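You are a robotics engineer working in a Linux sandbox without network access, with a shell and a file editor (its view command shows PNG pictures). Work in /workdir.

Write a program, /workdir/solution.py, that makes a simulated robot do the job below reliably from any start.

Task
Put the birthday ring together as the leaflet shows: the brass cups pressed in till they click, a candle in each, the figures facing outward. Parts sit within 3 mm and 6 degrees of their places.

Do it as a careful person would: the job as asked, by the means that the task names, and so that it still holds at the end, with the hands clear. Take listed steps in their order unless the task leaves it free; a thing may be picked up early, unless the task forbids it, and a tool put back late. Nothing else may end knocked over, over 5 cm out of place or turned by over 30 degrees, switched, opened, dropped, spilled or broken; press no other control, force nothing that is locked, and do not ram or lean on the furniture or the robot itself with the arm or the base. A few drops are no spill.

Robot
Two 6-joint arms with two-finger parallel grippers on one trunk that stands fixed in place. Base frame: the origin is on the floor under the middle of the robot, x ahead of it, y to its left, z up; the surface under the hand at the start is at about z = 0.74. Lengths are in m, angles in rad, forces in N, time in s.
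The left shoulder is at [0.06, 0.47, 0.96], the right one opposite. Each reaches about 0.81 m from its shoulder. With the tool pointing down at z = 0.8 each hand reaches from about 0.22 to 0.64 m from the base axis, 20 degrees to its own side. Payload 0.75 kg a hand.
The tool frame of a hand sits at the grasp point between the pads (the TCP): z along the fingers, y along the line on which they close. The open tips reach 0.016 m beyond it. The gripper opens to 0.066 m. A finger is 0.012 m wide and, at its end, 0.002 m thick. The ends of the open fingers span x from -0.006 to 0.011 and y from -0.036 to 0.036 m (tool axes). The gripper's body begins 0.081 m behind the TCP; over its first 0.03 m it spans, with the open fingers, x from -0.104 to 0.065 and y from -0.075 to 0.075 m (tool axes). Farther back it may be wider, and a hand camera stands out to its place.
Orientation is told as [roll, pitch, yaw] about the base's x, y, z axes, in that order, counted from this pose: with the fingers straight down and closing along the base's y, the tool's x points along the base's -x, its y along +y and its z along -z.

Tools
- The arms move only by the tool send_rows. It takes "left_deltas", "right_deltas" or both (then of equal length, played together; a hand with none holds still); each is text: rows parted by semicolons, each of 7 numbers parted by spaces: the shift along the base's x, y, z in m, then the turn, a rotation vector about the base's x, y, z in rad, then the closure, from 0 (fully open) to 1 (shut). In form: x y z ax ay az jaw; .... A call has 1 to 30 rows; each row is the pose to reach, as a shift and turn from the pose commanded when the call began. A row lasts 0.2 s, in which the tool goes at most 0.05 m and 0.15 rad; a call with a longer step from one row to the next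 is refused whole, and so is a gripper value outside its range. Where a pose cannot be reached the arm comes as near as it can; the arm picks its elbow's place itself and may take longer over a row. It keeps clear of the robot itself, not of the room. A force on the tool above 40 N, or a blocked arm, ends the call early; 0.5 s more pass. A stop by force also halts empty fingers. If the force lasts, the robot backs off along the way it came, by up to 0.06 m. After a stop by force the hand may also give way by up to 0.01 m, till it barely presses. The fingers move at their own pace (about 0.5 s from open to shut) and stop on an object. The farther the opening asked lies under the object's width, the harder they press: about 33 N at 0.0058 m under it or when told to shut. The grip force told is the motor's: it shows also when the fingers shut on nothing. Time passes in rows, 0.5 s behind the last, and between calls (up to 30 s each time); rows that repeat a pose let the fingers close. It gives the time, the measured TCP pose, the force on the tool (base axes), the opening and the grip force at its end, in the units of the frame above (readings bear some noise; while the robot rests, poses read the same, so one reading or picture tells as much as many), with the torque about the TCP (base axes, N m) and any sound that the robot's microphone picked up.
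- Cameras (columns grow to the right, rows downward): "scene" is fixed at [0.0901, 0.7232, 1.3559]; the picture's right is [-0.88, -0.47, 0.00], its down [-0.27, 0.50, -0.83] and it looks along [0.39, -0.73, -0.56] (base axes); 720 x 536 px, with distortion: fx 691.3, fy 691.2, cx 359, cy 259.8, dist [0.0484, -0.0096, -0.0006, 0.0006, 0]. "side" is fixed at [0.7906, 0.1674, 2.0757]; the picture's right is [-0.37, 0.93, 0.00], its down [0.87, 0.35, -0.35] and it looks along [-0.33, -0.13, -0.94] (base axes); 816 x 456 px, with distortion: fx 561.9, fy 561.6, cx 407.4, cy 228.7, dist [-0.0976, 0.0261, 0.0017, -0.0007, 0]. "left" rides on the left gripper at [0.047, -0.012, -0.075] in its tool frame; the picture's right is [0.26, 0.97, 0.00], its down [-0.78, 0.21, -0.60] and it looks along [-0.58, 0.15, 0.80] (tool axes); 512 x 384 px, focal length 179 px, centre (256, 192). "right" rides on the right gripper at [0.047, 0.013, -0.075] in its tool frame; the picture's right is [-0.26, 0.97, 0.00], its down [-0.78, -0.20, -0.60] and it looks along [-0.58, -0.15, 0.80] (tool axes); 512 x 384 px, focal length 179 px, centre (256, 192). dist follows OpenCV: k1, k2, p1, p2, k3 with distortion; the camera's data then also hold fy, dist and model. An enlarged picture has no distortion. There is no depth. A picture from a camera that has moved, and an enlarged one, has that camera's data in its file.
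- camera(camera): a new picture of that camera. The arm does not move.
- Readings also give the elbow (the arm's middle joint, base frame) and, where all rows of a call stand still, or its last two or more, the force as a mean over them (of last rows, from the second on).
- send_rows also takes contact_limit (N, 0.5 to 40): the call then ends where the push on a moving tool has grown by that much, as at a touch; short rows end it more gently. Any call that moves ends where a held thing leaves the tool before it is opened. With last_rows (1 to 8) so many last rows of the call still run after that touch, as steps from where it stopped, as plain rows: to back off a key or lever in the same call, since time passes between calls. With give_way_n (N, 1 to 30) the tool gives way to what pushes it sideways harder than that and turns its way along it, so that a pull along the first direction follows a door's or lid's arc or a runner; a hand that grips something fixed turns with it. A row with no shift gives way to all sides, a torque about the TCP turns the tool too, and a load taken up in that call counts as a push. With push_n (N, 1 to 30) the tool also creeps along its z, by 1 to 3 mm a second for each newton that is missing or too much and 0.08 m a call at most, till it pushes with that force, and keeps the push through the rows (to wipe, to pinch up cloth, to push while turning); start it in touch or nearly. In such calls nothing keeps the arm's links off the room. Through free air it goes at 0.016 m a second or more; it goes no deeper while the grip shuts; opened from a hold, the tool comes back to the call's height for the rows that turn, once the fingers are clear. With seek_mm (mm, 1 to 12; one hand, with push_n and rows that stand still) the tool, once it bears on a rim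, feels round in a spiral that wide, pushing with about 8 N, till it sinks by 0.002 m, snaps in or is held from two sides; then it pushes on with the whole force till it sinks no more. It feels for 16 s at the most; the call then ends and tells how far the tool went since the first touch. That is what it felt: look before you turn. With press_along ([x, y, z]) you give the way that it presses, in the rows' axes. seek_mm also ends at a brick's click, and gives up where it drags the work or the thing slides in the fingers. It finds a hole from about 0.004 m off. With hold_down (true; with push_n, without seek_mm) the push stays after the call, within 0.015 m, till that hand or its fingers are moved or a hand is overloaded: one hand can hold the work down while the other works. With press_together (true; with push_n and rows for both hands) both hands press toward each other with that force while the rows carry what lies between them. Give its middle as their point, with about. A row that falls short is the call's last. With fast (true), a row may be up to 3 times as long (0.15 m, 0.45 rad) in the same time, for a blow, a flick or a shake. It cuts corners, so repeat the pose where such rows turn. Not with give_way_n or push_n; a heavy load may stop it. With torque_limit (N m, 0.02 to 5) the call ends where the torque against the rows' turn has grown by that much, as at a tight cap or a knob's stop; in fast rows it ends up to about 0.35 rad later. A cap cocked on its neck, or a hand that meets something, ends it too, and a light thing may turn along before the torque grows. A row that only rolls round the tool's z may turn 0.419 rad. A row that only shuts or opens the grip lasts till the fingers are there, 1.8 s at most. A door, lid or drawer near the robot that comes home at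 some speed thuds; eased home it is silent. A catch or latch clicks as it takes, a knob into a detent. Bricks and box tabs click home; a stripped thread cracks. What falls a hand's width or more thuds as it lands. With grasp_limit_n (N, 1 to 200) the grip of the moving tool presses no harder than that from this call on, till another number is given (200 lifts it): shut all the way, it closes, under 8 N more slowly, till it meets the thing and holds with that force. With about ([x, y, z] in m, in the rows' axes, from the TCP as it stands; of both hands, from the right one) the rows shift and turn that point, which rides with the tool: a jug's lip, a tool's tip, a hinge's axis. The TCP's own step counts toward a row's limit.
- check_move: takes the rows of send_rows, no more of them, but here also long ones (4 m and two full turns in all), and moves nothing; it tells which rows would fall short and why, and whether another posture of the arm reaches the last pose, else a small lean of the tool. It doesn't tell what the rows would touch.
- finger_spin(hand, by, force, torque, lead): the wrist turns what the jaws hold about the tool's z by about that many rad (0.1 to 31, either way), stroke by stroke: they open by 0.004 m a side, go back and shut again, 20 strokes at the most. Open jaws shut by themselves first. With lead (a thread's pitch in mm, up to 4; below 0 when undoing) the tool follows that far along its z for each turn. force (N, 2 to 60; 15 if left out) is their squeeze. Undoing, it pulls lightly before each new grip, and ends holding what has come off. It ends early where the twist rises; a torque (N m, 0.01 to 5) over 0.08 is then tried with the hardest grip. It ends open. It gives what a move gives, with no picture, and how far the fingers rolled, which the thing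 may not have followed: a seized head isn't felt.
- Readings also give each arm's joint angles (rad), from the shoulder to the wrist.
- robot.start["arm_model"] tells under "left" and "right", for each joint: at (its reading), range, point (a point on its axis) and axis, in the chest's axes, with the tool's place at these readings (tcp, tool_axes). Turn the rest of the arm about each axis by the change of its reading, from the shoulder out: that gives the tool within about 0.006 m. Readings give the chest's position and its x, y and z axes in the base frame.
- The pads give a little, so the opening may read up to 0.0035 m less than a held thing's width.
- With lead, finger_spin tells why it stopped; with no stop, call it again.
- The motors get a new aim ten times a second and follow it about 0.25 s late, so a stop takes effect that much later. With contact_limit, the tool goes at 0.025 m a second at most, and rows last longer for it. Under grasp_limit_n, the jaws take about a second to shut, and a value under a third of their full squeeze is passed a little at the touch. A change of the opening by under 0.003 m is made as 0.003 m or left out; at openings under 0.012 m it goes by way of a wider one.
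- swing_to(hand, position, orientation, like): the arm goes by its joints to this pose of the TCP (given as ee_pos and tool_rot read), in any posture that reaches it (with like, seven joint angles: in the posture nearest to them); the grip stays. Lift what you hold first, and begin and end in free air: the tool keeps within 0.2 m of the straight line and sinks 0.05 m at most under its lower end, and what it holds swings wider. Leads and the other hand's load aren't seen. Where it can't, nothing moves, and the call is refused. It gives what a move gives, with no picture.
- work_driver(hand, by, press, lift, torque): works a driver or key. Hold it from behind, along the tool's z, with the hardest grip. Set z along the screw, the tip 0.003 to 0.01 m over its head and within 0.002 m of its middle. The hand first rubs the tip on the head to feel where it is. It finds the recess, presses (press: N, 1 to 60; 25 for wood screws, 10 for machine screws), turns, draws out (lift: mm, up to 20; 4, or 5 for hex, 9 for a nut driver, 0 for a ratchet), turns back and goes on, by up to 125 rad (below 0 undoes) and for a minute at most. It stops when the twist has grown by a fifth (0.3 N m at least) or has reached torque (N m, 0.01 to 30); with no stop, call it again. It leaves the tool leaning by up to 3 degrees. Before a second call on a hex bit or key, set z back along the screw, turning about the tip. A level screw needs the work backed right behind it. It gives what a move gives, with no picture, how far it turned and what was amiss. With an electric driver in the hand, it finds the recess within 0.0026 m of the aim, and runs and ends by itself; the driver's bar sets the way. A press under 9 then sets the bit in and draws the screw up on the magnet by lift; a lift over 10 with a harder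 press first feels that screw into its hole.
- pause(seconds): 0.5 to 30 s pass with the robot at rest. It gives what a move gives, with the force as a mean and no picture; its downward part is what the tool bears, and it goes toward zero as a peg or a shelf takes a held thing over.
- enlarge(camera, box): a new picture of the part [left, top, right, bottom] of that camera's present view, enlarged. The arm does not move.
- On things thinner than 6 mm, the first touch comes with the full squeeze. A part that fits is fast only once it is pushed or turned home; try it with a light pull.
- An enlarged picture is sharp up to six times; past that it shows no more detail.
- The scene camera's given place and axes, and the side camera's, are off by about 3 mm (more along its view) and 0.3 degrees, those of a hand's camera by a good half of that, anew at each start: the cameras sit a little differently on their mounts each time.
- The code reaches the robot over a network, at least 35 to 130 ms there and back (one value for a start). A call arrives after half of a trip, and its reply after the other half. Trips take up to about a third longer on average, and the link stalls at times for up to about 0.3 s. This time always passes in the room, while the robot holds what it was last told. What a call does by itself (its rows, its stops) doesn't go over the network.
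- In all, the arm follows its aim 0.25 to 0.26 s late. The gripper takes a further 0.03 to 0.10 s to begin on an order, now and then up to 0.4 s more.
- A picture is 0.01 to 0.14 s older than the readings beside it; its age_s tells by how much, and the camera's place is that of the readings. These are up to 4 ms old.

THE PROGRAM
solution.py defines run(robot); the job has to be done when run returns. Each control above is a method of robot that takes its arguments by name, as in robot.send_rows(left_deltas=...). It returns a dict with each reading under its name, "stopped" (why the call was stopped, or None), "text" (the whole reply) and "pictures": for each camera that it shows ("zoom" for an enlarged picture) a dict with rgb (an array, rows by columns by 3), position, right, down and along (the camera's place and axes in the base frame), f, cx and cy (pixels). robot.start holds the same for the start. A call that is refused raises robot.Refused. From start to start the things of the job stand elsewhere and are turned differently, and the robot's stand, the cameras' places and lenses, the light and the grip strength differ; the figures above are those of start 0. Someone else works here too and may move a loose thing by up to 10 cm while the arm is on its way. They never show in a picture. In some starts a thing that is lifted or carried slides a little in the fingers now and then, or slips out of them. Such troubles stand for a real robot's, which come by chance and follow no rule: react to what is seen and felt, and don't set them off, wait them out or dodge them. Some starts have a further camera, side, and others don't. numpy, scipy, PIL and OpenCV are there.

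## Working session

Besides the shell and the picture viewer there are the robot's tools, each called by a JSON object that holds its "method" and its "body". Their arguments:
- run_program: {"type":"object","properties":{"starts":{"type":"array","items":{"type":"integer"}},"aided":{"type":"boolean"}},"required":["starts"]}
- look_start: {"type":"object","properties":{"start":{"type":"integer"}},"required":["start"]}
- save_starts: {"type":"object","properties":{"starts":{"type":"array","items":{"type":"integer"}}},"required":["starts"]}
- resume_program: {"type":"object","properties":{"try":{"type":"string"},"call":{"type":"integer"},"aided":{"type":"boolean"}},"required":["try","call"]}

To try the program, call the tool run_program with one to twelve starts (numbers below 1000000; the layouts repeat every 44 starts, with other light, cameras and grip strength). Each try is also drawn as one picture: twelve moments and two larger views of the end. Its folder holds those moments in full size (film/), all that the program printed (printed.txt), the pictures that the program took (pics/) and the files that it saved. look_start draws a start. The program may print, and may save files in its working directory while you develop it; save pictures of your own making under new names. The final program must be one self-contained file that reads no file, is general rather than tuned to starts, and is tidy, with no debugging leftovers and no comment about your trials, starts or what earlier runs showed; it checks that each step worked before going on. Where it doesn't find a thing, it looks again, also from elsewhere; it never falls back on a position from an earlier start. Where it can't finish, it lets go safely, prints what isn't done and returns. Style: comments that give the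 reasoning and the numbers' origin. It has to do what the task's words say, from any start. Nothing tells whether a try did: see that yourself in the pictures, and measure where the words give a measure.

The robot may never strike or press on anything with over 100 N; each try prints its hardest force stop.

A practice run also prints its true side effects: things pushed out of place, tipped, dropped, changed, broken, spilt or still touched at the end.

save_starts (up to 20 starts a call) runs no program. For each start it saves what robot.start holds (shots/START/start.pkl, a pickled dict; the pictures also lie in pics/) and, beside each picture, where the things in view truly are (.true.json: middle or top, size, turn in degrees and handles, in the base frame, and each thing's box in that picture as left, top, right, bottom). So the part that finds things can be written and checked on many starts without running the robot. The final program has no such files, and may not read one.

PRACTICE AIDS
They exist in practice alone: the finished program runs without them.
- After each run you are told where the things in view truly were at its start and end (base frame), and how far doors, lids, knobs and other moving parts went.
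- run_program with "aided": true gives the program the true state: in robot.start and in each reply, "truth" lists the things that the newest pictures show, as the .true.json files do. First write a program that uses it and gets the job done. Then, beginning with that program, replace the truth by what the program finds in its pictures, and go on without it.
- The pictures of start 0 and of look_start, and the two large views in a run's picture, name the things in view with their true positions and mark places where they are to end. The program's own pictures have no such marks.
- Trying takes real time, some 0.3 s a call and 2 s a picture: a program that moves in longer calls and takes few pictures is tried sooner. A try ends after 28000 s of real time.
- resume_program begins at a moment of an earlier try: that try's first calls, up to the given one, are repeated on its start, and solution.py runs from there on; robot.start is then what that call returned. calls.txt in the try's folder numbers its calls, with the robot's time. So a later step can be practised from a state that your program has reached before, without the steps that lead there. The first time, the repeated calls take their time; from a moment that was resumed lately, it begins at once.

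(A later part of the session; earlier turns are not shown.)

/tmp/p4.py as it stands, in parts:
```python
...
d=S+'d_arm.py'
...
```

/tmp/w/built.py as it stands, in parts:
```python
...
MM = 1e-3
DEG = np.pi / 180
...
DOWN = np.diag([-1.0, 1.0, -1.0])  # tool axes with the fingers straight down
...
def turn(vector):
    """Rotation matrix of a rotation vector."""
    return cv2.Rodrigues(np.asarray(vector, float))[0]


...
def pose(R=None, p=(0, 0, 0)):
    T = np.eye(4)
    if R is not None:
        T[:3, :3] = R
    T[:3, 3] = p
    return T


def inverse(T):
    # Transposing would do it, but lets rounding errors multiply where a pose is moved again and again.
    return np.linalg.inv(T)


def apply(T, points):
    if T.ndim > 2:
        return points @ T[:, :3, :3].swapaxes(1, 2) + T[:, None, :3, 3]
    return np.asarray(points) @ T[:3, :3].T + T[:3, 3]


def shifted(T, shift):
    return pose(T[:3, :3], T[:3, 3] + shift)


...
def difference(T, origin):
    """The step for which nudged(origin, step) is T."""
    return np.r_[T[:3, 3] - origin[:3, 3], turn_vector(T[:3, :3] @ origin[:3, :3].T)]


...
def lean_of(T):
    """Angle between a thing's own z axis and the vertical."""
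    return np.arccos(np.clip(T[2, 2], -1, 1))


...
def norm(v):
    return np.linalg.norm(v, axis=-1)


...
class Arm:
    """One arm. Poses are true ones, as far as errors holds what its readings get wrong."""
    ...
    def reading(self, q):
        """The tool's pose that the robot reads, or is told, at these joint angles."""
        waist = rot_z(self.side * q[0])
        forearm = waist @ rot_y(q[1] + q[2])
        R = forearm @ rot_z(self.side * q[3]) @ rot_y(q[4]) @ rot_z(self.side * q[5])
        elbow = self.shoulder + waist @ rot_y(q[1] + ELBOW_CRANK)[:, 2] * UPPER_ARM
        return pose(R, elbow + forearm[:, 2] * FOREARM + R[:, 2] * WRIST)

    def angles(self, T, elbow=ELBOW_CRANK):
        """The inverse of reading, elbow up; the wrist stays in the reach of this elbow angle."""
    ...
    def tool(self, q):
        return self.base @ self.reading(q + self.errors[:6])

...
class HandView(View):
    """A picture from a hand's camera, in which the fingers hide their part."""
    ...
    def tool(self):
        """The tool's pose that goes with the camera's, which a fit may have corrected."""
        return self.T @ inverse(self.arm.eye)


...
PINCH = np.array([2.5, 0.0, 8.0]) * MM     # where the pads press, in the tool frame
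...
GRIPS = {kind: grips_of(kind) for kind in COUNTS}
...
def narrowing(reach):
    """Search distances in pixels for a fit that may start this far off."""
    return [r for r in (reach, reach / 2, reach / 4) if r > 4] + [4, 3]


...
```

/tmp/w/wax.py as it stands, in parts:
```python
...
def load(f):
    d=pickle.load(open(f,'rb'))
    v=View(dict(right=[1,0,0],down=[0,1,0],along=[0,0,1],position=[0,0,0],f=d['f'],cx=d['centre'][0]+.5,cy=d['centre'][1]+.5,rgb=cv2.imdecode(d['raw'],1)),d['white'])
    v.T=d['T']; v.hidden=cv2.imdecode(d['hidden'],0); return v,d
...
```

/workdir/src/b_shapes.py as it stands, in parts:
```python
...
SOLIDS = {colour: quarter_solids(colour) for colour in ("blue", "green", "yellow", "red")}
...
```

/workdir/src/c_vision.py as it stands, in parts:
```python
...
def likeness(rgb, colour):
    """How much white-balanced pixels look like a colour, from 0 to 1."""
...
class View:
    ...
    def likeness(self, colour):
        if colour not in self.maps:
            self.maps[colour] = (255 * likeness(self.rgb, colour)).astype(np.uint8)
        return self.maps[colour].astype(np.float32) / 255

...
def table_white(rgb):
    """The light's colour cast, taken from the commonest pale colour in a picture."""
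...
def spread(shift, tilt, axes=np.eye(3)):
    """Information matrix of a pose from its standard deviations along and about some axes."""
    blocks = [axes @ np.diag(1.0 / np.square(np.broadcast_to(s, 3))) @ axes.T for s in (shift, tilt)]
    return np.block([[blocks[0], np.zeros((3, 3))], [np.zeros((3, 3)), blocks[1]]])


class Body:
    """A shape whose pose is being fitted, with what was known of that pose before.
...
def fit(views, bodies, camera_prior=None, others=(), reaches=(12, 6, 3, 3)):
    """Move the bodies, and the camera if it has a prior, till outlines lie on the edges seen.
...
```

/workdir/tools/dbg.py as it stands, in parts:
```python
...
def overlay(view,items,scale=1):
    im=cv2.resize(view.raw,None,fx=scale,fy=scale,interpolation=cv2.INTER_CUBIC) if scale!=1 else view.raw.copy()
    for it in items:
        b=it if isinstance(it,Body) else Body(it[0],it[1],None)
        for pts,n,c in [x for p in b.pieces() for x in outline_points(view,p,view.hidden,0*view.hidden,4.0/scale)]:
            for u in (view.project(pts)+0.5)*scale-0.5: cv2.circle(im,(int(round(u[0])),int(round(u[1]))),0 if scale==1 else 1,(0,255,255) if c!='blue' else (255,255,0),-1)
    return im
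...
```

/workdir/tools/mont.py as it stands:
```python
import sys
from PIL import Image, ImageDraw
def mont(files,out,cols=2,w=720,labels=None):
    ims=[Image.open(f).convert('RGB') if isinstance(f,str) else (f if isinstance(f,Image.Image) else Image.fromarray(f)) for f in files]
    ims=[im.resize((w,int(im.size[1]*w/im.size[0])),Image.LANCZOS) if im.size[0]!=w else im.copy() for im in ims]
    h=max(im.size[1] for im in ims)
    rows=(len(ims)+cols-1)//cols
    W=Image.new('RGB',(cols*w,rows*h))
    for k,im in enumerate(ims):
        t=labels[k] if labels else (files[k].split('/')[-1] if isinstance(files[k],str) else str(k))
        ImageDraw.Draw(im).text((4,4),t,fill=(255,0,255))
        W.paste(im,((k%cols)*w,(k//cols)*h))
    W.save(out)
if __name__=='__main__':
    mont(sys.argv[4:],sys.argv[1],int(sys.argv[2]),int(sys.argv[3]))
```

```bash
cd /workdir; rm -f /tmp/a.png; python3 tools/mont.py /tmp/a.png 3 512 runs/058_start350/pics/{629,633,637,639,649,658}_zoom.png; ls runs/058_start318/pics | grep png | awk -F_ '{printf "%s ",$1}' | tr ' ' '\n' | sort -n | tr '\n' ' ' | cut -c1-3000; grep -n "" runs/058_start318/calls.txt | awk '{print $1,$2,$4}' | sed -n '640,760p' | awk -F: '{printf "%s | ",$2}'
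```

```text
000 000 000 000 005 006 010 011 014 015 017 018 022 023 025 026 030 031 033 034 038 039 043 044 048 049 052 053 055 056 060 061 063 064 068 069 072 073 076 077 084 088 091 097 103 108 110 118 124 129 131 133 144 147 160 161 167 168 172 173 177 181 184 186 201 206 210 214 216 218 233 236 239 240 241 242 247 257 258 259 260 266 270 272 274 283 286 293 300 307 311 315 317 331 339 349 353 357 359 375 382 393 397 401 403 411 416 430 434 437 439 450 453 460 464 466 468 479 482 486 488 490 507 510 514 516 518 532 535 540 543 545 556 559 563 565 568 577 580 584 588 591 593 607 611 614 618 621 629 633 637 640 642 655 661 665 667 678 679 683 684 687 688 693 694 697 698 700 701 703 704 707 708 710 711 714 715 717 718 720 721 725 726 729 730 732 733 735 736 738 739 741 742 745 746 748 749 751 752 755 756 760 761 763 764 766 767 770 771 773 774 777 778 780 781 783 784 787 788 791 792 794 795 797 798 802 803 805 806 809 810 812 813 815 816 819 820 823 824 827 828 830 831 834 835 837 838 841 842 844 845 847 848 851 852 855 856 858 859 861 862 865 866 868 869 873 874 876 877 879 880 883 884 887 888 890 891 893 894 897 898 900 901 904 905 907 908 910 911 915 916 919 920 922 923 925 926 928 929 931 932 935 936 938 939 941 942 946 947 950 951 953 954 956 957 960 961 963 964 967 968 970 971 973 974 977 978 981 982 984 985 987 988 991 992 994 995 999 1000 1002 1003 1005 1006 1009 1010 1013 1014 1016 1017 1019 1020 1023 1024 1026 1027 1030 1031 1033 1034 1036 1037 1041 1042 1045 1046 1048 1049 1051 1052 1054 1055 1057 1058 1061 1062 1064 1065 1067 1068 1071 1072 1075 1076 1078 1079 1081 1082 1085 1086 1088 1089 1093 1094 1096 1097 1099 1100 1103 1104 1107 1108 1110 1111 1113 1114 1116 1117 1119 1120 1123 1124 1126 1127 1129 1130 1133 1134 1138 1139 1141 1142 1144 1145 1148 1149 1151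 1152 1155 1156 1158 1159 1161 1162 1165 1166 1169 1170 1172 1173 1175 1176 1179 1180 1182 1183 1186 1187 1189 1190 1192 1193 1197 1198 1201 1202 1204 1205 1207 1208 1211 1212 1214 1215 1218 1219 1221 1222 1224 1225 1228 1229 1232 1233 1235 1236 1238 1239 1241 1242 1244 1245 1248 1249 1251 1252 1254 1255 1259 1260 1263 1264 1266 1267 1269 1270 1273 1274 1276 1277 1280 1281 1283 1284 1286 1287 1290 1291 1294 1295 1297 1298 1300 1301 1304 1305 1307 1308 1311 1312 1314 1315 1317 1318 1322 1323 1326 1327 1329 1330 1332 1333 1336 1337 1339 1340 1343 1344 1346 1347 1349 1350 1353 1354 1357 1358 1360 1361 1363 1364 1367 1368 1370 1371 1374 1375 1377 1378 1380 1381 1385 1386 1389 1390 1392 1393 1395 1396 1399 1400 1402 1403 1406 1407 1409 1410 1412 1413 1416 1417 1420 1421 1423 1424 1426 1427 1430 1431 1433 1434 1437 1438 1440 1441 1443 1444 1447 1448 1451 1452 1454 1455 1458 1459 1462 1463 1465 1466 1469 1470 1472 1473 1475 1476 1479 1480 1483 1484 1486 1487 1489 1490 1493 1494 1496 1497 1500 1501 1503 1504 1506 1507 1510 1511 1514 1515 1517 1518 1520 1521 1525 1526 1528 1529 1532 1533 1535 1536 1538 1539 1542 1543 1546 1547 1549 1550 1552 1553 1556 1557 1559 1560 1563 1564 1566 1567 1569 1570 157
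640 985.9 send_rows | 641 990.1 send_rows | 642 990.1 enlarge | 643 990.2 enlarge | 644 995.6 send_rows | 645 996.8 send_rows | 646 996.8 enlarge | 647 996.9 enlarge | 648 1001.5 send_rows | 649 1001.5 enlarge | 650 1001.6 enlarge | 651 1003.4 send_rows | 652 1003.5 enlarge | 653 1003.5 enlarge | 654 1008.9 send_rows | 655 1010.1 send_rows | 656 1010.1 enlarge | 657 1010.2 enlarge | 658 1013.2 send_rows | 659 1013.3 enlarge | 660 1013.3 enlarge | 661 1018.7 send_rows | 662 1019.7 send_rows | 663 1019.8 enlarge | 664 1019.8 enlarge | 665 1023.6 send_rows | 666 1023.7 enlarge | 667 1023.7 enlarge | 668 1028.9 send_rows | 669 1029.0 enlarge | 670 1029.0 enlarge | 671 1033.8 send_rows | 672 1037.6 send_rows | 673 1037.7 enlarge | 674 1037.7 enlarge | 675 1043.1 send_rows | 676 1044.3 send_rows | 677 1044.4 enlarge | 678 1044.4 enlarge | 679 1049.0 send_rows | 680 1049.1 enlarge | 681 1049.1 enlarge | 682 1050.9 send_rows | 683 1051.0 enlarge | 684 1051.1 enlarge | 685 1056.5 send_rows | 686 1056.5 enlarge | 687 1056.6 enlarge | 688 1059.6 send_rows | 689 1059.6 enlarge | 690 1059.7 enlarge | 691 1065.1 send_rows | 692 1066.1 send_rows | 693 1066.1 enlarge | 694 1066.2 enlarge | 695 1070.0 send_rows | 696 1070.0 enlarge | 697 1070.1 enlarge | 698 1075.3 send_rows | 699 1075.4 enlarge | 700 1075.4 enlarge | 701 1079.2 send_rows | 702 1091.7 send_rows | 703 1091.8 enlarge | 704 1091.8 enlarge | 705 1097.2 send_rows | 706 1098.5 send_rows | 707 1098.5 enlarge | 708 1098.6 enlarge | 709 1103.2 send_rows | 710 1103.2 enlarge | 711 1103.3 enlarge | 712 1105.1 send_rows | 713 1105.2 enlarge | 714 1105.2 enlarge | 715 1110.6 send_rows | 716 1111.8 send_rows | 717 1111.9 enlarge | 718 1111.9 enlarge | 719 1114.9 send_rows | 720 1115.0 enlarge | 721 1115.0 enlarge | 722 1120.5 send_rows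 | 723 1121.4 send_rows | 724 1121.5 enlarge | 725 1121.5 enlarge | 726 1125.3 send_rows | 727 1125.4 enlarge | 728 1125.5 enlarge | 729 1130.6 send_rows | 730 1130.7 enlarge | 731 1130.8 enlarge | 732 1134.7 send_rows | 733 1138.8 send_rows | 734 1138.9 enlarge | 735 1139.0 enlarge | 736 1144.3 send_rows | 737 1145.5 send_rows | 738 1145.6 enlarge | 739 1145.6 enlarge | 740 1150.3 send_rows | 741 1150.4 enlarge | 742 1150.5 enlarge | 743 1152.2 send_rows | 744 1152.3 enlarge | 745 1152.4 enlarge | 746 1157.9 send_rows | 747 1158.6 send_rows | 748 1158.7 enlarge | 749 1158.8 enlarge | 750 1161.7 send_rows | 751 1161.8 enlarge | 752 1161.9 enlarge | 753 1167.3 send_rows | 754 1168.2 send_rows | 755 1168.3 enlarge | 756 1168.3 enlarge | 757 1172.1 send_rows | 758 1172.2 enlarge | 759 1172.3 enlarge | 760 1177.5 send_rows | 
```

View /tmp/a.png

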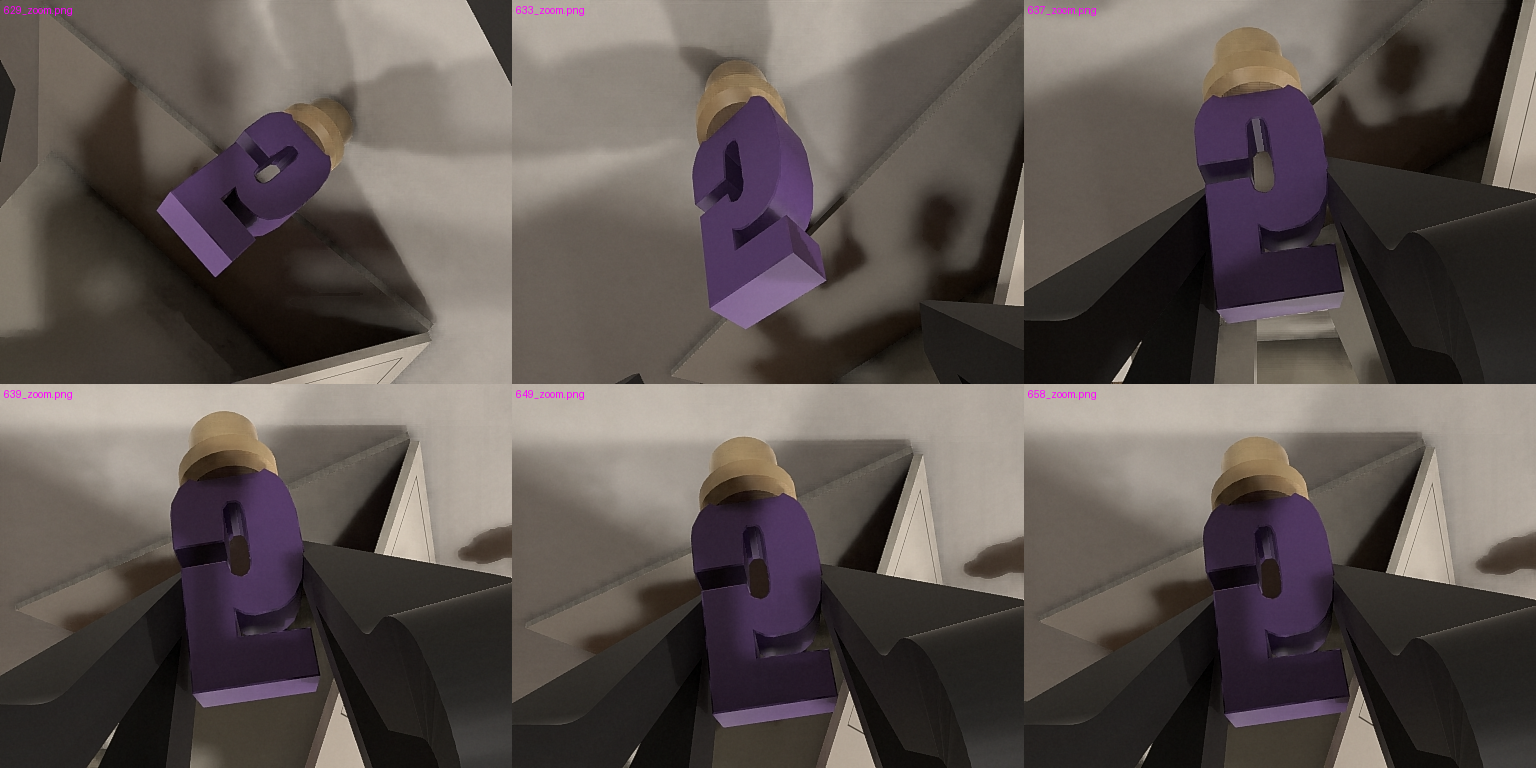

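```bash
cd /workdir; rm -f /tmp/a.png; python3 tools/mont.py /tmp/a.png 4 400 runs/058_start318/pics/{629,633,637,640,642,655,661,665}_zoom.png; cat tools/dbg.py | head -30; sed -n 140,330p src/c_vision.py
```

```text
import sys; sys.path[:0]=['/workdir/src','/workdir/tools']
from c_vision import *
import pickle,glob,time,json
from mont import mont
np.set_printoptions(precision=2,suppress=True,linewidth=200)
def overlay(view,items,scale=1):
    im=cv2.resize(view.raw,None,fx=scale,fy=scale,interpolation=cv2.INTER_CUBIC) if scale!=1 else view.raw.copy()
    for it in items:
        b=it if isinstance(it,Body) else Body(it[0],it[1],None)
        for pts,n,c in [x for p in b.pieces() for x in outline_points(view,p,view.hidden,0*view.hidden,4.0/scale)]:
            for u in (view.project(pts)+0.5)*scale-0.5: cv2.circle(im,(int(round(u[0])),int(round(u[1]))),0 if scale==1 else 1,(0,255,255) if c!='blue' else (255,255,0),-1)
    return im
def truth_bodies(truth):
    out=[];qi=0
    for t in truth:
        n=t['name'];c=t['centre'];T=flat(c[0],c[1],t['yaw']*DEG)
        if 'quarter' in n: out.append((QUARTERS[qi],T@pose(None,(0,0.0088,0)))); qi+=1
        elif 'cup' in n: out.append(('cup',T))
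        elif 'candle' in n: out.append(('candle',shifted(T,UP*0.005)))
        else: out.append((n.split()[0],T))
    return out

def loadfit(path):
    d=pickle.load(open(path,'rb')); T=d['T']
    v=View(dict(right=T[:3,0],down=T[:3,1],along=T[:3,2],position=T[:3,3],f=d['f'],cx=d['centre'][0]+.5,cy=d['centre'][1]+.5,rgb=cv2.imdecode(d['raw'],1)),d['white'])
    for b in d['bodies']: b.cups=getattr(b,'cups',[])
    v.hidden=cv2.imdecode(d['hidden'],0); v.tool=d['tool']; return v,d['bodies'],d['args']
        """The share of the outline in view that lies on edges of the right colour."""
        return self.matched / max(self.count, 12)


def outline_points(view, body, cover, low_cover, spacing=4.0):
    """Points on a body's outline: places, outward normals in the picture, and their colours.

    Cover marks the pixels where something hides the body, low_cover where only its foot.
    """
    solids = SOLIDS[body.kind]
    eye = apply(inverse(body.T), view.T[:3, 3])
    own = view.draw(solids, body.T)
    found = []
    for solid in solids:
        a, b = (apply(body.T, ends) for ends in solid.contour(eye))
        keep = (view.depth(a) > 0.01) & (view.depth(b) > 0.01)
        a, b = a[keep], b[keep]
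        along = view.project(b) - view.project(a)
        length = np.minimum(norm(along), 300)
        ends = np.cumsum(length)
        if len(ends) == 0 or ends[-1] < spacing:
            continue
        at = np.arange(spacing / 2, ends[-1], max(spacing, ends[-1] / 400))
        edge = np.searchsorted(ends, at)
        points = b[edge] + (a - b)[edge] * ((ends[edge] - at) / length[edge])[:, None]
        normals = unit(along[edge])[:, ::-1] * [-1, 1]
        keep = (~view.lookup(own, view.project(points) + 2.0 * normals)
                & ((points - body.T[:3, 3]) @ body.T[:3, 2] > body.sunk))
        found.append((points[keep], normals[keep], solid.colour))
    if body.kind in QUARTERS:
        found += [hole_points(view, body.T, hole, spacing) for hole in HOLES]
    if body.kind == "cup" and eye[2] > 0.5 * norm(eye) and view.f / norm(eye) > 2500:
        found = cup_points(view, body.T, *found[0][:2], spacing)
    result = []
    for points, normals, colour in found:
        pixels = view.project(points)
        keep = (view.inside(pixels, 4) & ~view.lookup(cover, pixels)
                & ~(view.lookup(low_cover, pixels) & (points[:, 2] < TABLE + RING_HEIGHT - 4 * MM)))
        if keep.any():
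            result.append((points[keep], normals[keep], colour))
    return result


def hole_points(view, T, hole, spacing):
    """The rim of a hole's dark bore, which on the near side may hide behind the chamfer."""
    eye = apply(inverse(T), view.T[:3, 3]) - hole
    size = view.f * HOLE_RADIUS / norm(eye)
    if eye[2] < 0.3 * norm(eye) or size < 5 or view.depth(apply(T, hole)) < 0.02:
        return np.zeros((0, 3)), np.zeros((0, 2)), "dark"
    out = round_about(size, spacing)
    upper = (out @ eye - HOLE_RADIUS > eye[2])[:, None]
    local = hole + out * HOLE_RADIUS + np.where(upper, out * CHAMFER, -UP * CHAMFER)
    return *circle_points(view, T, local, out), "dark"


def cup_points(view, T, points, normals, spacing):
    """From close above, a cup's wall mirrors what lies round it, so only its edges tell: the rim,
    the mouth of its dark bore, and what shows of the bore's floor, which gives the tilt."""
    eye = apply(inverse(T), view.T[:3, 3])
    wall = apply(inverse(T), points)[:, 2] < CUP_HEIGHT - 0.5 * MM
    found = [(points[wall], normals[wall], "any")]
    for radius, depth, colour in ((CUP_RIM, 0, "any"), (CUP_MOUTH, 0, "dark"), (CUP_FLOOR, DEPTH["candle"], "any")):
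        out = round_about(view.f * radius / norm(eye), spacing)
        local = out * radius + UP * (CUP_HEIGHT - depth)
        at_mouth = local + (eye - local) * depth / (eye[2] - local[0, 2])
        shown = (norm(at_mouth[:, :2]) < CUP_MOUTH - 0.6 * MM) | (depth == 0)
        found.append((*circle_points(view, T, local[shown], out[shown]), colour))
    return found


def round_about(size, spacing):
    """Level directions that are evenly spaced round a circle of this radius in pixels."""
    angle = np.linspace(0, 2 * np.pi, int(np.clip(2 * np.pi * size / spacing, 8, 48)), endpoint=False)
    return np.c_[np.cos(angle), np.sin(angle), 0 * angle]


def circle_points(view, T, local, out):
    points = apply(T, local)
    along = view.project(apply(T, local + 0.1 * MM * cross(UP, out))) - view.project(points)
    return points, unit(along)[:, ::-1] * [-1, 1]


def find_edges(view, pixels, normals, colour, reach):
    """For each outline point, the distance along its normal to the best edge, and its quality."""
    half = 2
    step = max(reach / 24, 1.0)
    count = int(np.ceil(reach / step))
    t = np.arange(-count - half - 1, count + half + 2) * step
    line = pixels[:, None] + t[None, :, None] * normals[:, None]
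    across = (normals[:, ::-1] * [-1, 1])[:, None]
    rgb = (view.sample(line - across) + view.sample(line) + view.sample(line + across)) / 3
    index = np.arange(half + 1, len(t) - half - 1)
    inner, outer = rgb[:, index - half], rgb[:, index + half]
    level = np.log(rgb + 12)
    slope = norm(level[:, index + 1] - level[:, index - 1])
    strength = slope / (slope + 0.12)
    if colour == "any":
        quality = strength ** 2
    elif colour == "dark":
        fits = np.clip((np.log(outer.sum(-1) + 30) - np.log(inner.sum(-1) + 30)) / 0.25, 0, 1)
        quality = strength * fits
    else:
        like = likeness(rgb, colour)
        # Pale wax takes on the colour of a quarter that is near it.
        own = np.maximum(like, 0.6 * likeness(rgb, "tinted wax")) if colour == "wax" else like
        within = np.maximum(own[:, index - half], own[:, index - half - 1])
        beyond = np.minimum(like[:, index + half], like[:, index + half + 1])
        # Against a background of a like colour only the edge itself tells, so it counts less.
        quality = strength * within * (1 - 0.7 * beyond)
    best = np.argmax(quality * (1 - 0.35 * (t[index] / (count * step)) ** 2), 1)
    rows = np.arange(len(best))
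    # The edge lies where the blend from the inner to the outer colour changes fastest.
    blend = (rgb * unit(outer - inner)[rows, best][:, None]).sum(-1)
    rise = np.maximum(np.diff(blend, axis=1), 0)
    window = index[best][:, None] + np.arange(-half, half)
    weight = rise[rows[:, None], window] ** 2 + 1e-9
    offset = ((t[window] + step / 2) * weight).sum(1) / weight.sum(1)
    return offset, quality[rows, best]


def fit(views, bodies, camera_prior=None, others=(), reaches=(12, 6, 3, 3)):
    """Move the bodies, and the camera if it has a prior, till outlines lie on the edges seen.

    With a camera prior, all views come from one place. The search narrows through reaches (pixels).
    Others are (kind, pose) of things that may stand in front. Returns the information matrix.
    """
    start = views[0].T.copy()
    size = 6 * (len(bodies) + 1)
    for reach in reaches:
        matches = []
        for view in views:
            eye = view.T[:3, 3]
            things = [(piece, body) for body in bodies for piece in body.pieces()]
            things += [(Body(kind, T, None), None) for kind, T in others]
            things.sort(key=lambda thing: nearness(thing[0], eye))
            cover = view.hidden.copy()
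            masks = [view.draw(SOLIDS[piece.kind], piece.T) for piece, _ in things]
            low = [lies_low(piece) for piece, _ in things]
            for i, (piece, body) in enumerate(things):
                if body is not None:
                    low_cover = sum((mask for j, mask in enumerate(masks) if low[i] and low[j] and j != i),
                                    np.zeros_like(cover))
                    for points, normals, colour in outline_points(view, piece, cover, low_cover):
                        pixels = view.project(points)
                        offset, quality = find_edges(view, pixels, normals, colour, reach)
                        matches.append((view, body, apply(inverse(body.T), points), normals,
                                        pixels + offset[:, None] * normals, quality))
                if not low[i]:
                    cover |= cv2.dilate(masks[i], np.ones((5, 5), np.uint8))
        for softness in (0.6, 0.3, 0.15):
            H, g = np.zeros((size, size)), np.zeros(size)
            H[:6, :6] = np.eye(6) * 1e14 if camera_prior is None else camera_prior
            g[:6] = -H[:6, :6] @ difference(views[0].T, start)
            for i, body in enumerate(bodies):
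                k = slice(6 * i + 6, 6 * i + 12)
                H[k, k], g[k] = body.prior, -body.prior @ difference(body.T, body.before)
                body.count = body.matched = 0
            for view, body, local, normals, edges, quality in matches:
                points = apply(body.T, local)
                pixels = view.project(points)
                miss = ((edges - pixels) * normals).sum(1)
                slant = ((pixels - view.centre) * normals).sum(1, keepdims=True)
                push = np.c_[normals * view.f, -slant] @ view.T[:3, :3].T / view.depth(points)[:, None]
                J = np.c_[-push, -cross(points - view.T[:3, 3], push),
                          push, cross(points - body.T[:3, 3], push)]
                # An edge is good to about a pixel, and a shape to 0.2 mm; neighbours err alike.
                grain = np.hypot(0.7, 0.2 * MM * view.f / view.depth(points))
                scale = np.maximum(grain, softness * reach)
                weight = (np.clip((quality - 0.08) / 0.3, 0, 1) / (1 + (miss / scale) ** 2) ** 2
                          / (2 * scale) ** 2)
                # Glare and rounded edges make a whole outline up to 0.3 mm too wide or narrow,
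                # which must not be taken for distance; so what that explains is left out.
                swell = 0.25 * MM * view.f / view.depth(points)
                weighted = J.T * weight
                weighted -= np.outer(weighted @ swell, weight * swell) / (1 + weight @ swell ** 2)
                k = np.r_[0:6, 6 * bodies.index(body) + 6 + np.arange(6)]
                H[np.ix_(k, k)] += weighted @ J
                g[k] += weighted @ miss
                body.count += len(miss)
                body.matched += int(((np.abs(miss) < 2 * grain) & (quality > 0.15)).sum())
            step = np.linalg.solve(H, g)
            if camera_prior is not None:
                camera = nudged(views[0].T, step[:6])
                for view in views:
                    view.T = camera
            for i, body in enumerate(bodies):
                body.T = nudged(body.T, step[6 * i + 6:6 * i + 12])
    return H


def lies_low(body):
```

View /tmp/a.png

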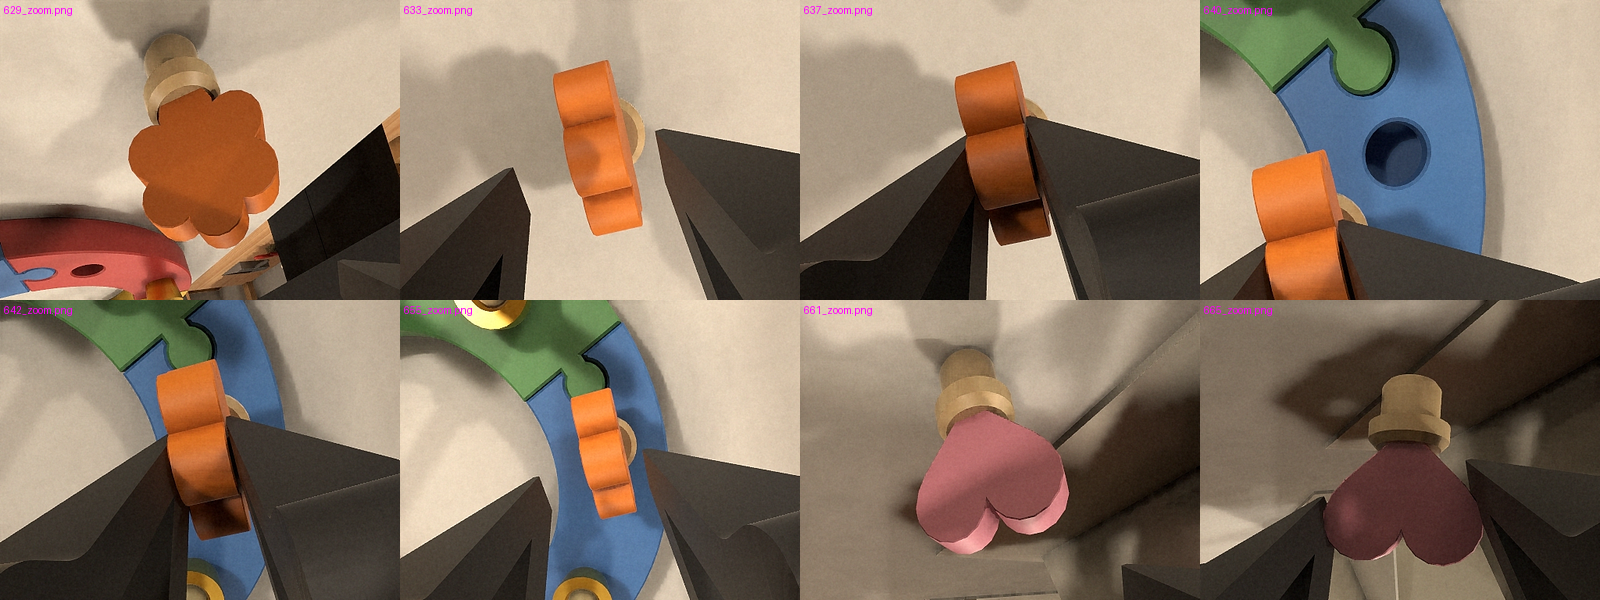

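```bash
cd /workdir; mkdir -p /tmp/w; cat > tools/t_held.py <<'EOF'
# fits a held part in a picture of an unaided try:  held(run, number, arm, kind, width)
import sys,json; sys.path[:0]=['/workdir/src','/workdir/tools']
from k_job import *
from dbg import overlay
from mont import mont
from PIL import Image
np.set_printoptions(precision=1,suppress=True,linewidth=200)
class Rb:
    def __init__(s): s.start=__import__('pickle').load(open('/workdir/shots/0/start.pkl','rb'))
def pic(run,n):
    j=f'/workdir/runs/{run}/pics/{n:03d}_zoom.json'; d=json.load(open(j)); d['rgb']=np.array(Image.open(j[:-4]+'png').convert('RGB')); return d
def view(run,n,name,width,white):
    a=Arm(Rb(),name); d=pic(run,n); T=pose(np.c_[d['right'],d['down'],d['along']],d['position'])@inverse(a.mount)
    u,_,vt=np.linalg.svd(T[:3,:3]); T[:3,:3]=u@vt; a.q=a.angles(T); a.width=width; a.white=white
    return HandView(a,d)
if __name__=='__main__':
  ims=[]
  for run,n,kind,w in (('058_start350',637,'five',.023),('058_start350',649,'five',.023),('058_start318',665,'heart',.040),('058_start318',667,'heart',.040)):
    white=np.median([table_white(pic(run,k)['rgb']) for k in (5,6,10,11,14,15)],0)
    v=view(run,n,'right',w,white); tool=v.tool; res=[]
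    print(run,n,'lean of tool',lean_of(tool@pose(DOWN))/DEG,'white',white*100,'q',v.q*100)
    for g in GRIPS[kind]:
        if g.width>.02 and g.lean in (45,-45):
          for sw in (-30,-15,0,15,30):
            T=tool@inverse(g.T); pinch=apply(tool,PINCH); T=pose(turn(tool[:3,1]*sw*DEG),pinch)@shifted(T,-pinch)
            if T[2,2]<.5: continue
            b=Body(kind,T,spread(4*MM,8*DEG)); 
            for _ in range(2): fit([v],[b],None,(),narrowing(4*MM*v.f/.1))
            res.append((b.score,b,g,sw))
    res.sort(key=lambda r:-r[0])
    for s,b,g,sw in res[:3]:
        at=pose(None,apply(g.T,PINCH))
        print('  %.2f/%d'%(s,b.count),g.lean,sw,'off(tool)',difference(inverse(tool)@b.T@at,inverse(g.T)@at)*[1e3,1e3,1e3,57,57,57],'part lean',round(lean_of(b.T)/DEG))
    ims+=[overlay(v,[res[0][1]]),np.dstack([(v.likeness(SOLIDS[kind][-1].colour if SOLIDS[kind][-1].colour!='wood' else SOLIDS[kind][0].colour)*255).astype(np.uint8)]*2+[(v.likeness('wood')*255).astype(np.uint8)])]
  mont(ims,'/tmp/a.png',4,400)
EOF
rm -f /tmp/a.png; python3 tools/t_held.py
```

```text
058_start350 637 lean of tool 32.446120968090064 white [105.6 100.4  94.1] q [ 23.2 101.3  85.5  43.7  84.9 -91.5]
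  0.85/183 -45 0 off(tool) [ 8.2  0.2 -5.9  5.9 -9.3  8. ] part lean 3
  0.82/164 -45 0 off(tool) [  8.7  -0.2  -6.4   4.4 -10.3   7.5] part lean 2
  0.55/212 -45 30 off(tool) [ 3.5 -0.2  0.  -3.8 30.7 -0.4] part lean 44
058_start350 649 lean of tool 31.73297995863164 white [105.6 100.4  94.1] q [  18.1  120.5   46.4   53.2  128.5 -127.1]
  0.85/180 -45 0 off(tool) [ 8.1  0.2 -5.8  5.7 -9.3  7.8] part lean 4
  0.81/160 -45 0 off(tool) [  9.1  -0.2  -6.7   3.4 -11.1   6.2] part lean 3
  0.53/127 -45 -15 off(tool) [  5.6  -0.2  -2.4  -3.6 -17.8   1.3] part lean 6
058_start318 665 lean of tool 52.87489716337195 white [110.9 101.   88.2] q [  12.5  105.6   93.8  105.7   70.7 -142.9]
  0.40/163 -45 0 off(tool) [-4.  -1.3  0.8 -2.8  2.2  3.4] part lean 9
  0.37/147 -45 -15 off(tool) [ -2.9  -1.1   2.4  -1.4 -12.9   5.5] part lean 22
  0.34/129 -45 -30 off(tool) [ -2.1  -0.8   2.4  -2.8 -26.4  -0.5] part lean 35
058_start318 667 lean of tool 52.6304237252491 white [110.9 101.   88.2] q [  10.2  112.5   79.7  100.3   86.1 -142.4]
  0.36/130 -45 -30 off(tool) [ -2.1  -0.6   2.8  -2.2 -27.3   1.1] part lean 35
  0.35/164 -45 0 off(tool) [-4.3 -1.2  2.1  0.5  3.7  1.2] part lean 5
  0.34/179 -45 15 off(tool) [-0.8  2.5 -2.7  2.  15.5 -4.7] part lean 8
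```

View /tmp/a.png

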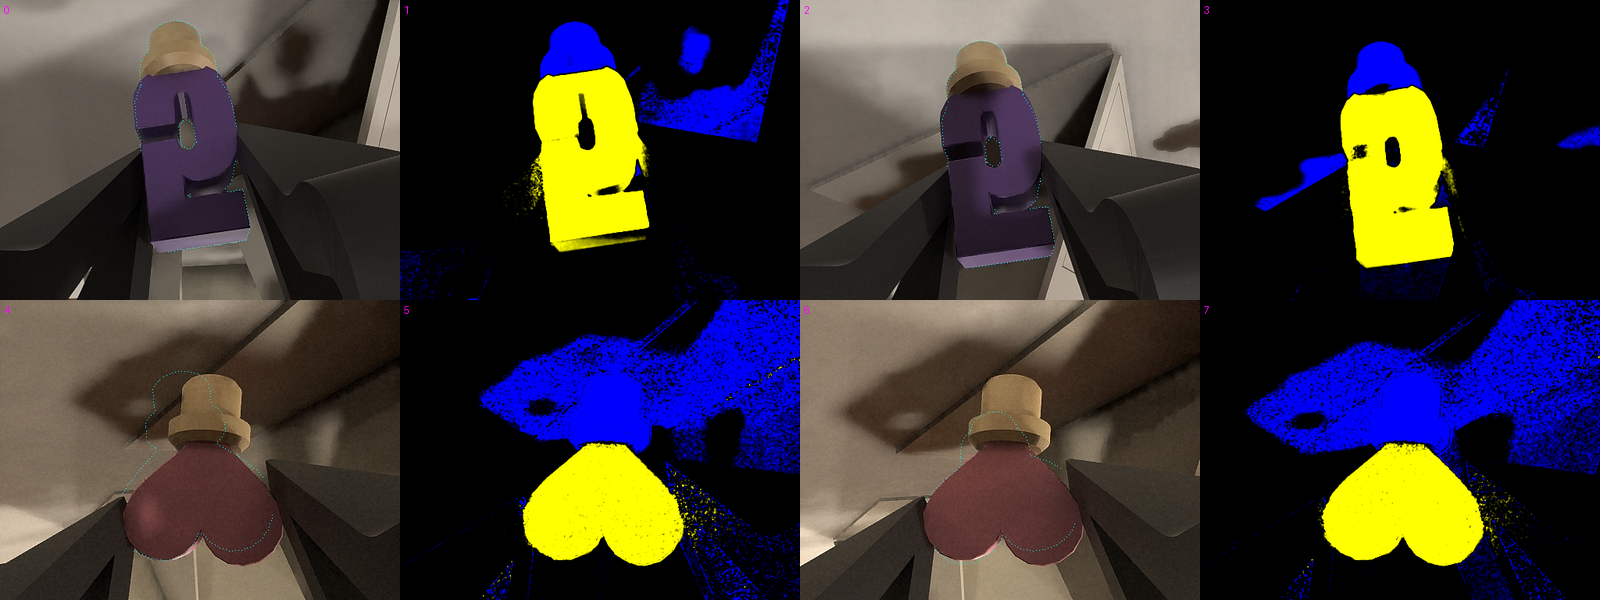

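```bash
cd /workdir; cat > tools/trace.py <<'EOF'
# python3 tools/trace.py RUN FROM TO : calls of an unaided try with the hand's pose at each picture
import sys,glob; sys.path[:0]=['/workdir/tools']
from t_held import *
run,a,b=sys.argv[1],int(sys.argv[2]),int(sys.argv[3])
calls=[l.split() for l in open(f'/workdir/runs/{run}/calls.txt')]
js=sorted(int(j.split('/')[-1].split('_')[0]) for j in glob.glob(f'/workdir/runs/{run}/pics/*zoom.json'))
arms=[Arm(Rb(),n) for n in('right','left')]; k=0; pend=''
for c in calls:
    n=int(c[0])
    if c[3]=='enlarge':
        d=json.load(open(f'/workdir/runs/{run}/pics/{js[k]:03d}_zoom.json')); k+=1
        if a<=n<=b and not (d['f']<360 and d['cx']<1):
            T=pose(np.c_[d['right'],d['down'],d['along']],d['position']); o=[]
            for arm in arms:
                R=T@inverse(arm.mount); u,_,vt=np.linalg.svd(R[:3,:3]); R[:3,:3]=u@vt; q=arm.angles(R); o.append((abs(R[2,1])+10*norm(arm.reading(q)[:3,3]-R[:3,3]),arm.name[0],R,q))
            _,nm,R,q=min(o,key=lambda x:x[0])
            print(n,c[1],pend,f'p{js[k-1]}',nm,(R[:3,3]*1e3).round().astype(int),'q',(q*100).round().astype(int),'wide'*(d['f']<360)); pend=''
    elif n>=a: pend+='W' if c[3]=='swing_to' else 'r'
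EOF
python3 tools/trace.py 058_start308 640 1260 | grep -v wide | cut -c1-130
```

```text
659 923.7 rr p709 l [395 120 796] q [  74   81  124   18  131 -270] 
677 943.0 rrrrrr p727 l [404 121 792] q [  70   93  104   23  151 -270] 
687 952.9 rrrrrrr p738 l [397 129 794] q [  67  100   94   30  167 -271] 
698 963.8 rrrrrrrr p749 l [385 128 793] q [  66  108   84   37  182 -268] 
734 1033.8 rr p786 l [394 119 792] q [  74   82  123   18  132 -270] 
758 1058.8 rrrrrrrrrr p811 l [406 119 794] q [  71   91  107   20  147 -270] 
768 1068.6 rrrrrrr p821 l [397 129 793] q [  68   99   95   26  167 -271] 
809 1142.7 rr p863 l [397 119 793] q [  74   82  121   17  133 -271] 
821 1153.5 rrrrrrrrr p875 l [397 119 789] q [  74   83  121   17  133 -271] 
830 1162.1 rrrrrr p884 l [399 118 793] q [  71   94  102   24  155 -272] 
839 1170.8 rrrrrr p894 l [388 120 795] q [  70  101   91   28  170 -271] 
847 1179.2 rrrrr p902 l [403 131 813] q [  66  105   80   30  183 -272] 
856 1188.2 rrrrrr p911 l [402 133 792] q [  66  111   76   30  185 -273] 
880 1222.4 rrrrrrrrrrrrrrWr p935 l [474 -49 838] q [ 85  91  97  22  72 -41] 
884 1227.4 rrr p939 l [478 -51 828] q [ 85  94  94  25  72 -45] 
886 1231.0 r p942 l [276 -83 813] q [112  72 143  51  51 -88] 
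893 1238.3 rrrrrr p949 l [278 -85 838] q [112  69 140  45  57 -81] 
903 1257.2 rr p959 l [400 117 795] q [  74   83  119   17  134 -270] 
913 1266.2 rrrrrrr p969 l [425 155 813] q [  67   75  127   12  131 -279] 
922 1275.0 rrrrrr p978 l [415 127 794] q [  70   93  103   18  151 -280] 
932 1284.9 rrrrrrr p988 l [406 125 790] q [  69  108   80   23  176 -279] 
947 1298.3 rrrrrrrrrrrr p1004 l [398 137 789] q [  67  110   78   26  184 -281] 
971 1340.6 rr p1028 l [401 114 794] q [  74   84  118   17  134 -269] 
982 1350.0 rrrrrrrr p1039 l [398 117 789] q [  74   84  119   18  134 -270] 
992 1359.9 rrrrrrr p1049 l [411 127 790] q [  68   99   94   23  161 -275] 
1003 1369.8 rrrrrrrr p1061 l [403 126 795] q [  67  109   77   29  181 -272] 
1011 1378.0 rrrrr p1069 l [393 127 796] q [  68  108   80   30  182 -273] 
1053 1460.4 rr p1112 l [484 180 832] q [ 55  90  93  13 157  30] 
1065 1472.6 rrrrrrrrr p1124 l [484 178 831] q [ 55  91  91  13 157  31] 
1074 1482.1 rrrrrr p1133 l [365  77 792] q [ 80  97  97  28 155  52] 
1082 1490.4 rrrrr p1141 l [343  77 795] q [ 80 101  93  37 168  52] 
1093 1501.2 rrrrrrrr p1152 l [363 118 792] q [ 71 101  97  35 172  43] 
1101 1510.3 rrrrr p1160 l [345  92 815] q [ 77 100  91  39 178  50] 
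1111 1520.9 rrrrrWr p1171 l [347  91 811] q [ 76 103  88  40 180  50] 
1140 1567.4 rr p1200 l [479 159 814] q [ 59  96  87  14 156  35] 
1150 1578.3 rrrrrrr p1210 l [481 179 832] q [ 55  89  94  13 156  32] 
1161 1589.0 rrrrrrrr p1221 l [359  78 794] q [ 80  93 104  29 151  53] 
1169 1596.5 rrrrr p1230 l [360  76 791] q [ 79 100  94  32 160  54] 
1177 1603.6 rrrrr p1238 l [360  77 792] q [ 79 104  86  34 168  54] 
1185 1611.3 rrrrr p1246 l [360  78 795] q [ 78 105  84  35 171  54] 
1196 1621.8 rrrrrrrr p1257 l [341 105 814] q [ 76  91 108  36 167  49] 
1204 1631.5 rrrrr p1265 l [341 105 815] q [ 76  91 107  37 168  48] 
1257 1712.4 rr p1319 l [478 158 812] q [ 58  95  90  15 153  36] 
```

```bash
cd /workdir
grep -n "def tiltings" -B1 -A16 src/*.py; grep -n "def turned" -A8 src/*.py; cat tools/sub.py; cat tools/drops.py; cat tools/sum.sh tools/stub.sh
```

```text
src/e_finding.py-101-
src/e_finding.py:102:def tiltings(step, most):
src/e_finding.py-103-    """Rotation vectors that tip the z axis every way, about step apart and up to most."""
src/e_finding.py-104-    return [np.r_[axis, 0] for angle in np.arange(step, most + step / 2, step)
src/e_finding.py-105-            for axis in arc(0, 0, angle, 0, 360, int(2 * np.pi * np.sin(angle) / step) + 2)[1:]]
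src/e_finding.py-106-
src/e_finding.py-107-
src/e_finding.py-108-def nearby(kind, T):
src/e_finding.py-109-    """Poses round T at which to start anew. Colour places a part only to a cell or two, and a
src/e_finding.py-110-    quarter still less well along its arc; a fit may stick that far off."""
src/e_finding.py-111-    along = np.outer([-20, -10, 10, 20] if kind in QUARTERS else [], UP) * DEG
src/e_finding.py-112-    return ([shifted(T, np.r_[offset, 0]) for offset in arc(0, 0, 1.5 * CELL, 0, 300, 6)]
src/e_finding.py-113-            + turned(T, np.array([0, -RING_RADIUS, 0]), along))
src/e_finding.py-114-
src/e_finding.py-115-
src/e_finding.py-116-def tumbled(kind, T):
src/e_finding.py-117-    """Poses near T in which a part may lean on something. A cup's colour tells nothing of its axis."""
src/e_finding.py-118-    angle = (8 if kind in QUARTERS else 15 if kind == "candle" else 25) * DEG
src/e_finding.py:97:def turned(T, point, vectors):
src/e_finding.py-98-    """T turned about a point by each of some rotation vectors, all in its own frame."""
src/e_finding.py-99-    return [T @ pose(turn(vector), point - turn(vector) @ point) for vector in vectors]
src/e_finding.py-100-
src/e_finding.py-101-
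src/e_finding.py-102-def tiltings(step, most):
src/e_finding.py-103-    """Rotation vectors that tip the z axis every way, about step apart and up to most."""
src/e_finding.py-104-    return [np.r_[axis, 0] for angle in np.arange(step, most + step / 2, step)
src/e_finding.py-105-            for axis in arc(0, 0, angle, 0, 360, int(2 * np.pi * np.sin(angle) / step) + 2)[1:]]
def sub(path, old, new):
    s=open(path).read()
    assert s.count(old)==1, (path, s.count(old), old[:70])
    open(path,'w').write(s.replace(old,new))
def between(path, start, end, new):
    s=open(path).read()
    assert s.count(start)==1, (path, s.count(start), start[:70])
    a=s.index(start); b=s.index(end,a+1) if end else len(s)
    open(path,'w').write(s[:a]+new+s[b:])
# drop tests: opens the fingers on purpose while carrying, then lets the program recover; keeps the search's views
import sys,pickle; sys.path[:0]=['/workdir/tools']
import dev
from dev import *
def pack(views): return [(v.arm.name,v.q,v.width,v.f,v.centre,cv2.imencode('.png',v.raw)[1]) for v in views]
def unpack(job,keep):
    views=[]
    for name,q,width,f,c,png in keep:
        a=job.world.arms[name=='left']; a.q,a.width=q,width
        views.append(HandView(a,dict(right=[1,0,0],down=[0,1,0],along=[0,0,1],position=[0,0,0],f=f,cx=c[0]+.5,cy=c[1]+.5,rgb=cv2.imdecode(png,1))))
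    return views
def main(robot,plan,resume=None,call=0,most=10**6,seed=0,spread=.035,setbacks=4):
    """plan: kind -> how many drops (one a place)"""
    rng=np.random.default_rng(seed+int(abs(robot.start['right_ee_pos'][1])*1e4)); plan=dict(plan); dropped={}; TR=[[]]; cur=[None]
    old=Spy.truth
    def truth(s,r):
        t=r.get('truth') or []; t=t.get('things',[]) if isinstance(t,dict) else t
        if t: TR[0]=TR[0][-200:]+[(s.n,x) for x in t]
    Spy.truth=truth
    def step(job,place):
        cur[0]=place
        for p,n in list(dropped.items()):
            if n is None: continue
            if p.filled: log('DROP OK',p,'setbacks',job.setbacks-n); dropped[p]=None
            elif job.setbacks-n>setbacks: log('DROP FAIL',p); dropped[p]=None; raise Enough()
        if not any(plan.values()) and all(n is None for n in dropped.values()): raise Enough()
    wrap_(Job,'step',step); k_job.SETBACKS=999
    Job.square=lambda job:None
    carry=Errand.carry
    def carry_(e,T):
        p=cur[0]; job=JOB[0]
        if e.move.final and p.kind==e.kind and plan.get(e.kind,0)>0 and p not in dropped and p.quarter:
            plan[e.kind]-=1; dropped[p]=job.setbacks; a=e.arm; room=e.world.room(e.thing)
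            load=np.vstack([hand_points(a,a.width+.008),apply(e.held,part_points(e.kind))])
            for _ in range(200):
                U=shifted(e.move.end,np.r_[rng.normal(0,spread/2,2),DEPTH[e.kind]+rng.uniform(.012,.04)])@inverse(e.held); v=np.r_[unit(rng.normal(0,1,2))*.03,0]
                if all(a.reaches(shifted(U,v*k)) and room.clearance(apply(shifted(U,v*k),load))>=.005 for k in (-1,0,1)): break
            e.world.travel(a,shifted(U,-v),e.thing,e.held); a.jaw=1-(a.width+.010)/OPEN; a.glide(shifted(U,v),.02)
            log('DROP',e.kind,'call',ROBOT[0].n,'at',mm((U@e.held)[:3,3])); e.check()
        return carry(e,T)
    Errand.carry=carry_
    def spot0(w,thing,views,area):
        n=ROBOT[0].n; save(JOB[0],f's{n}.pkl'); word='quarter' if thing.kind in QUARTERS else 'cup' if thing.kind=='cup' else 'birthday candle' if thing.kind=='candle' else thing.kind
        ts={tuple(x['centre']):x for m,x in TR[0] if m>n-4*len(views) and word in x['name']}
        others=[apply(t.T,CORES[t.kind].mean(0)) for t in w.things if t is not thing and t.kind==thing.kind]
        ts=[x for c,x in ts.items() if min([norm(o[:2]-c[:2]) for o in others]+[1])>.009]
        pickle.dump((pack(views),w.things.index(thing),area,ts),open(f'sv{n}.pkl','wb'))
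        log('   truth',*[(x['centre'],x.get('tilt'),x['yaw']) for x in ts][:4])
    wrap_(World,'spot',spot0,lambda w,r,c,t,*a:log('   spot',r,mm(apply(t.T,CORES[t.kind].mean(0))),'tilt %.0f'%(lean_of(t.T)/DEG)))
    dev.main(robot,resume,call,most)
#!/bin/bash
# sum.sh NNN : troubles of a batch
for d in /workdir/runs/$1_start*; do echo "== $(basename $d) $(grep END $d/log.txt | cut -c1-150) dips $(grep -c '   dip' $d/log.txt)"; grep -E 'PRINT|>>.*(stopped|out of reach|thud|left the tool)|Traceback|Error|MOVED|DRIFT' $d/log.txt | sed 's/PRINT Looking again, since//' | cut -c1-130 | uniq -c | head -${2:-12}; done
#!/bin/bash
# stub.sh [RUN CALL [MOST_CALLS]] : dev harness as solution.py
if [ -n "$1" ]; then a=", '/workdir/runs/$1/j$2.pkl', $2"; fi
if [ -n "$3" ]; then a="$a, $3"; fi
printf "import sys; sys.path[:0]=['/workdir/tools']\nimport dev\ndef run(robot): dev.main(robot$a)\n" > /workdir/solution.py
```

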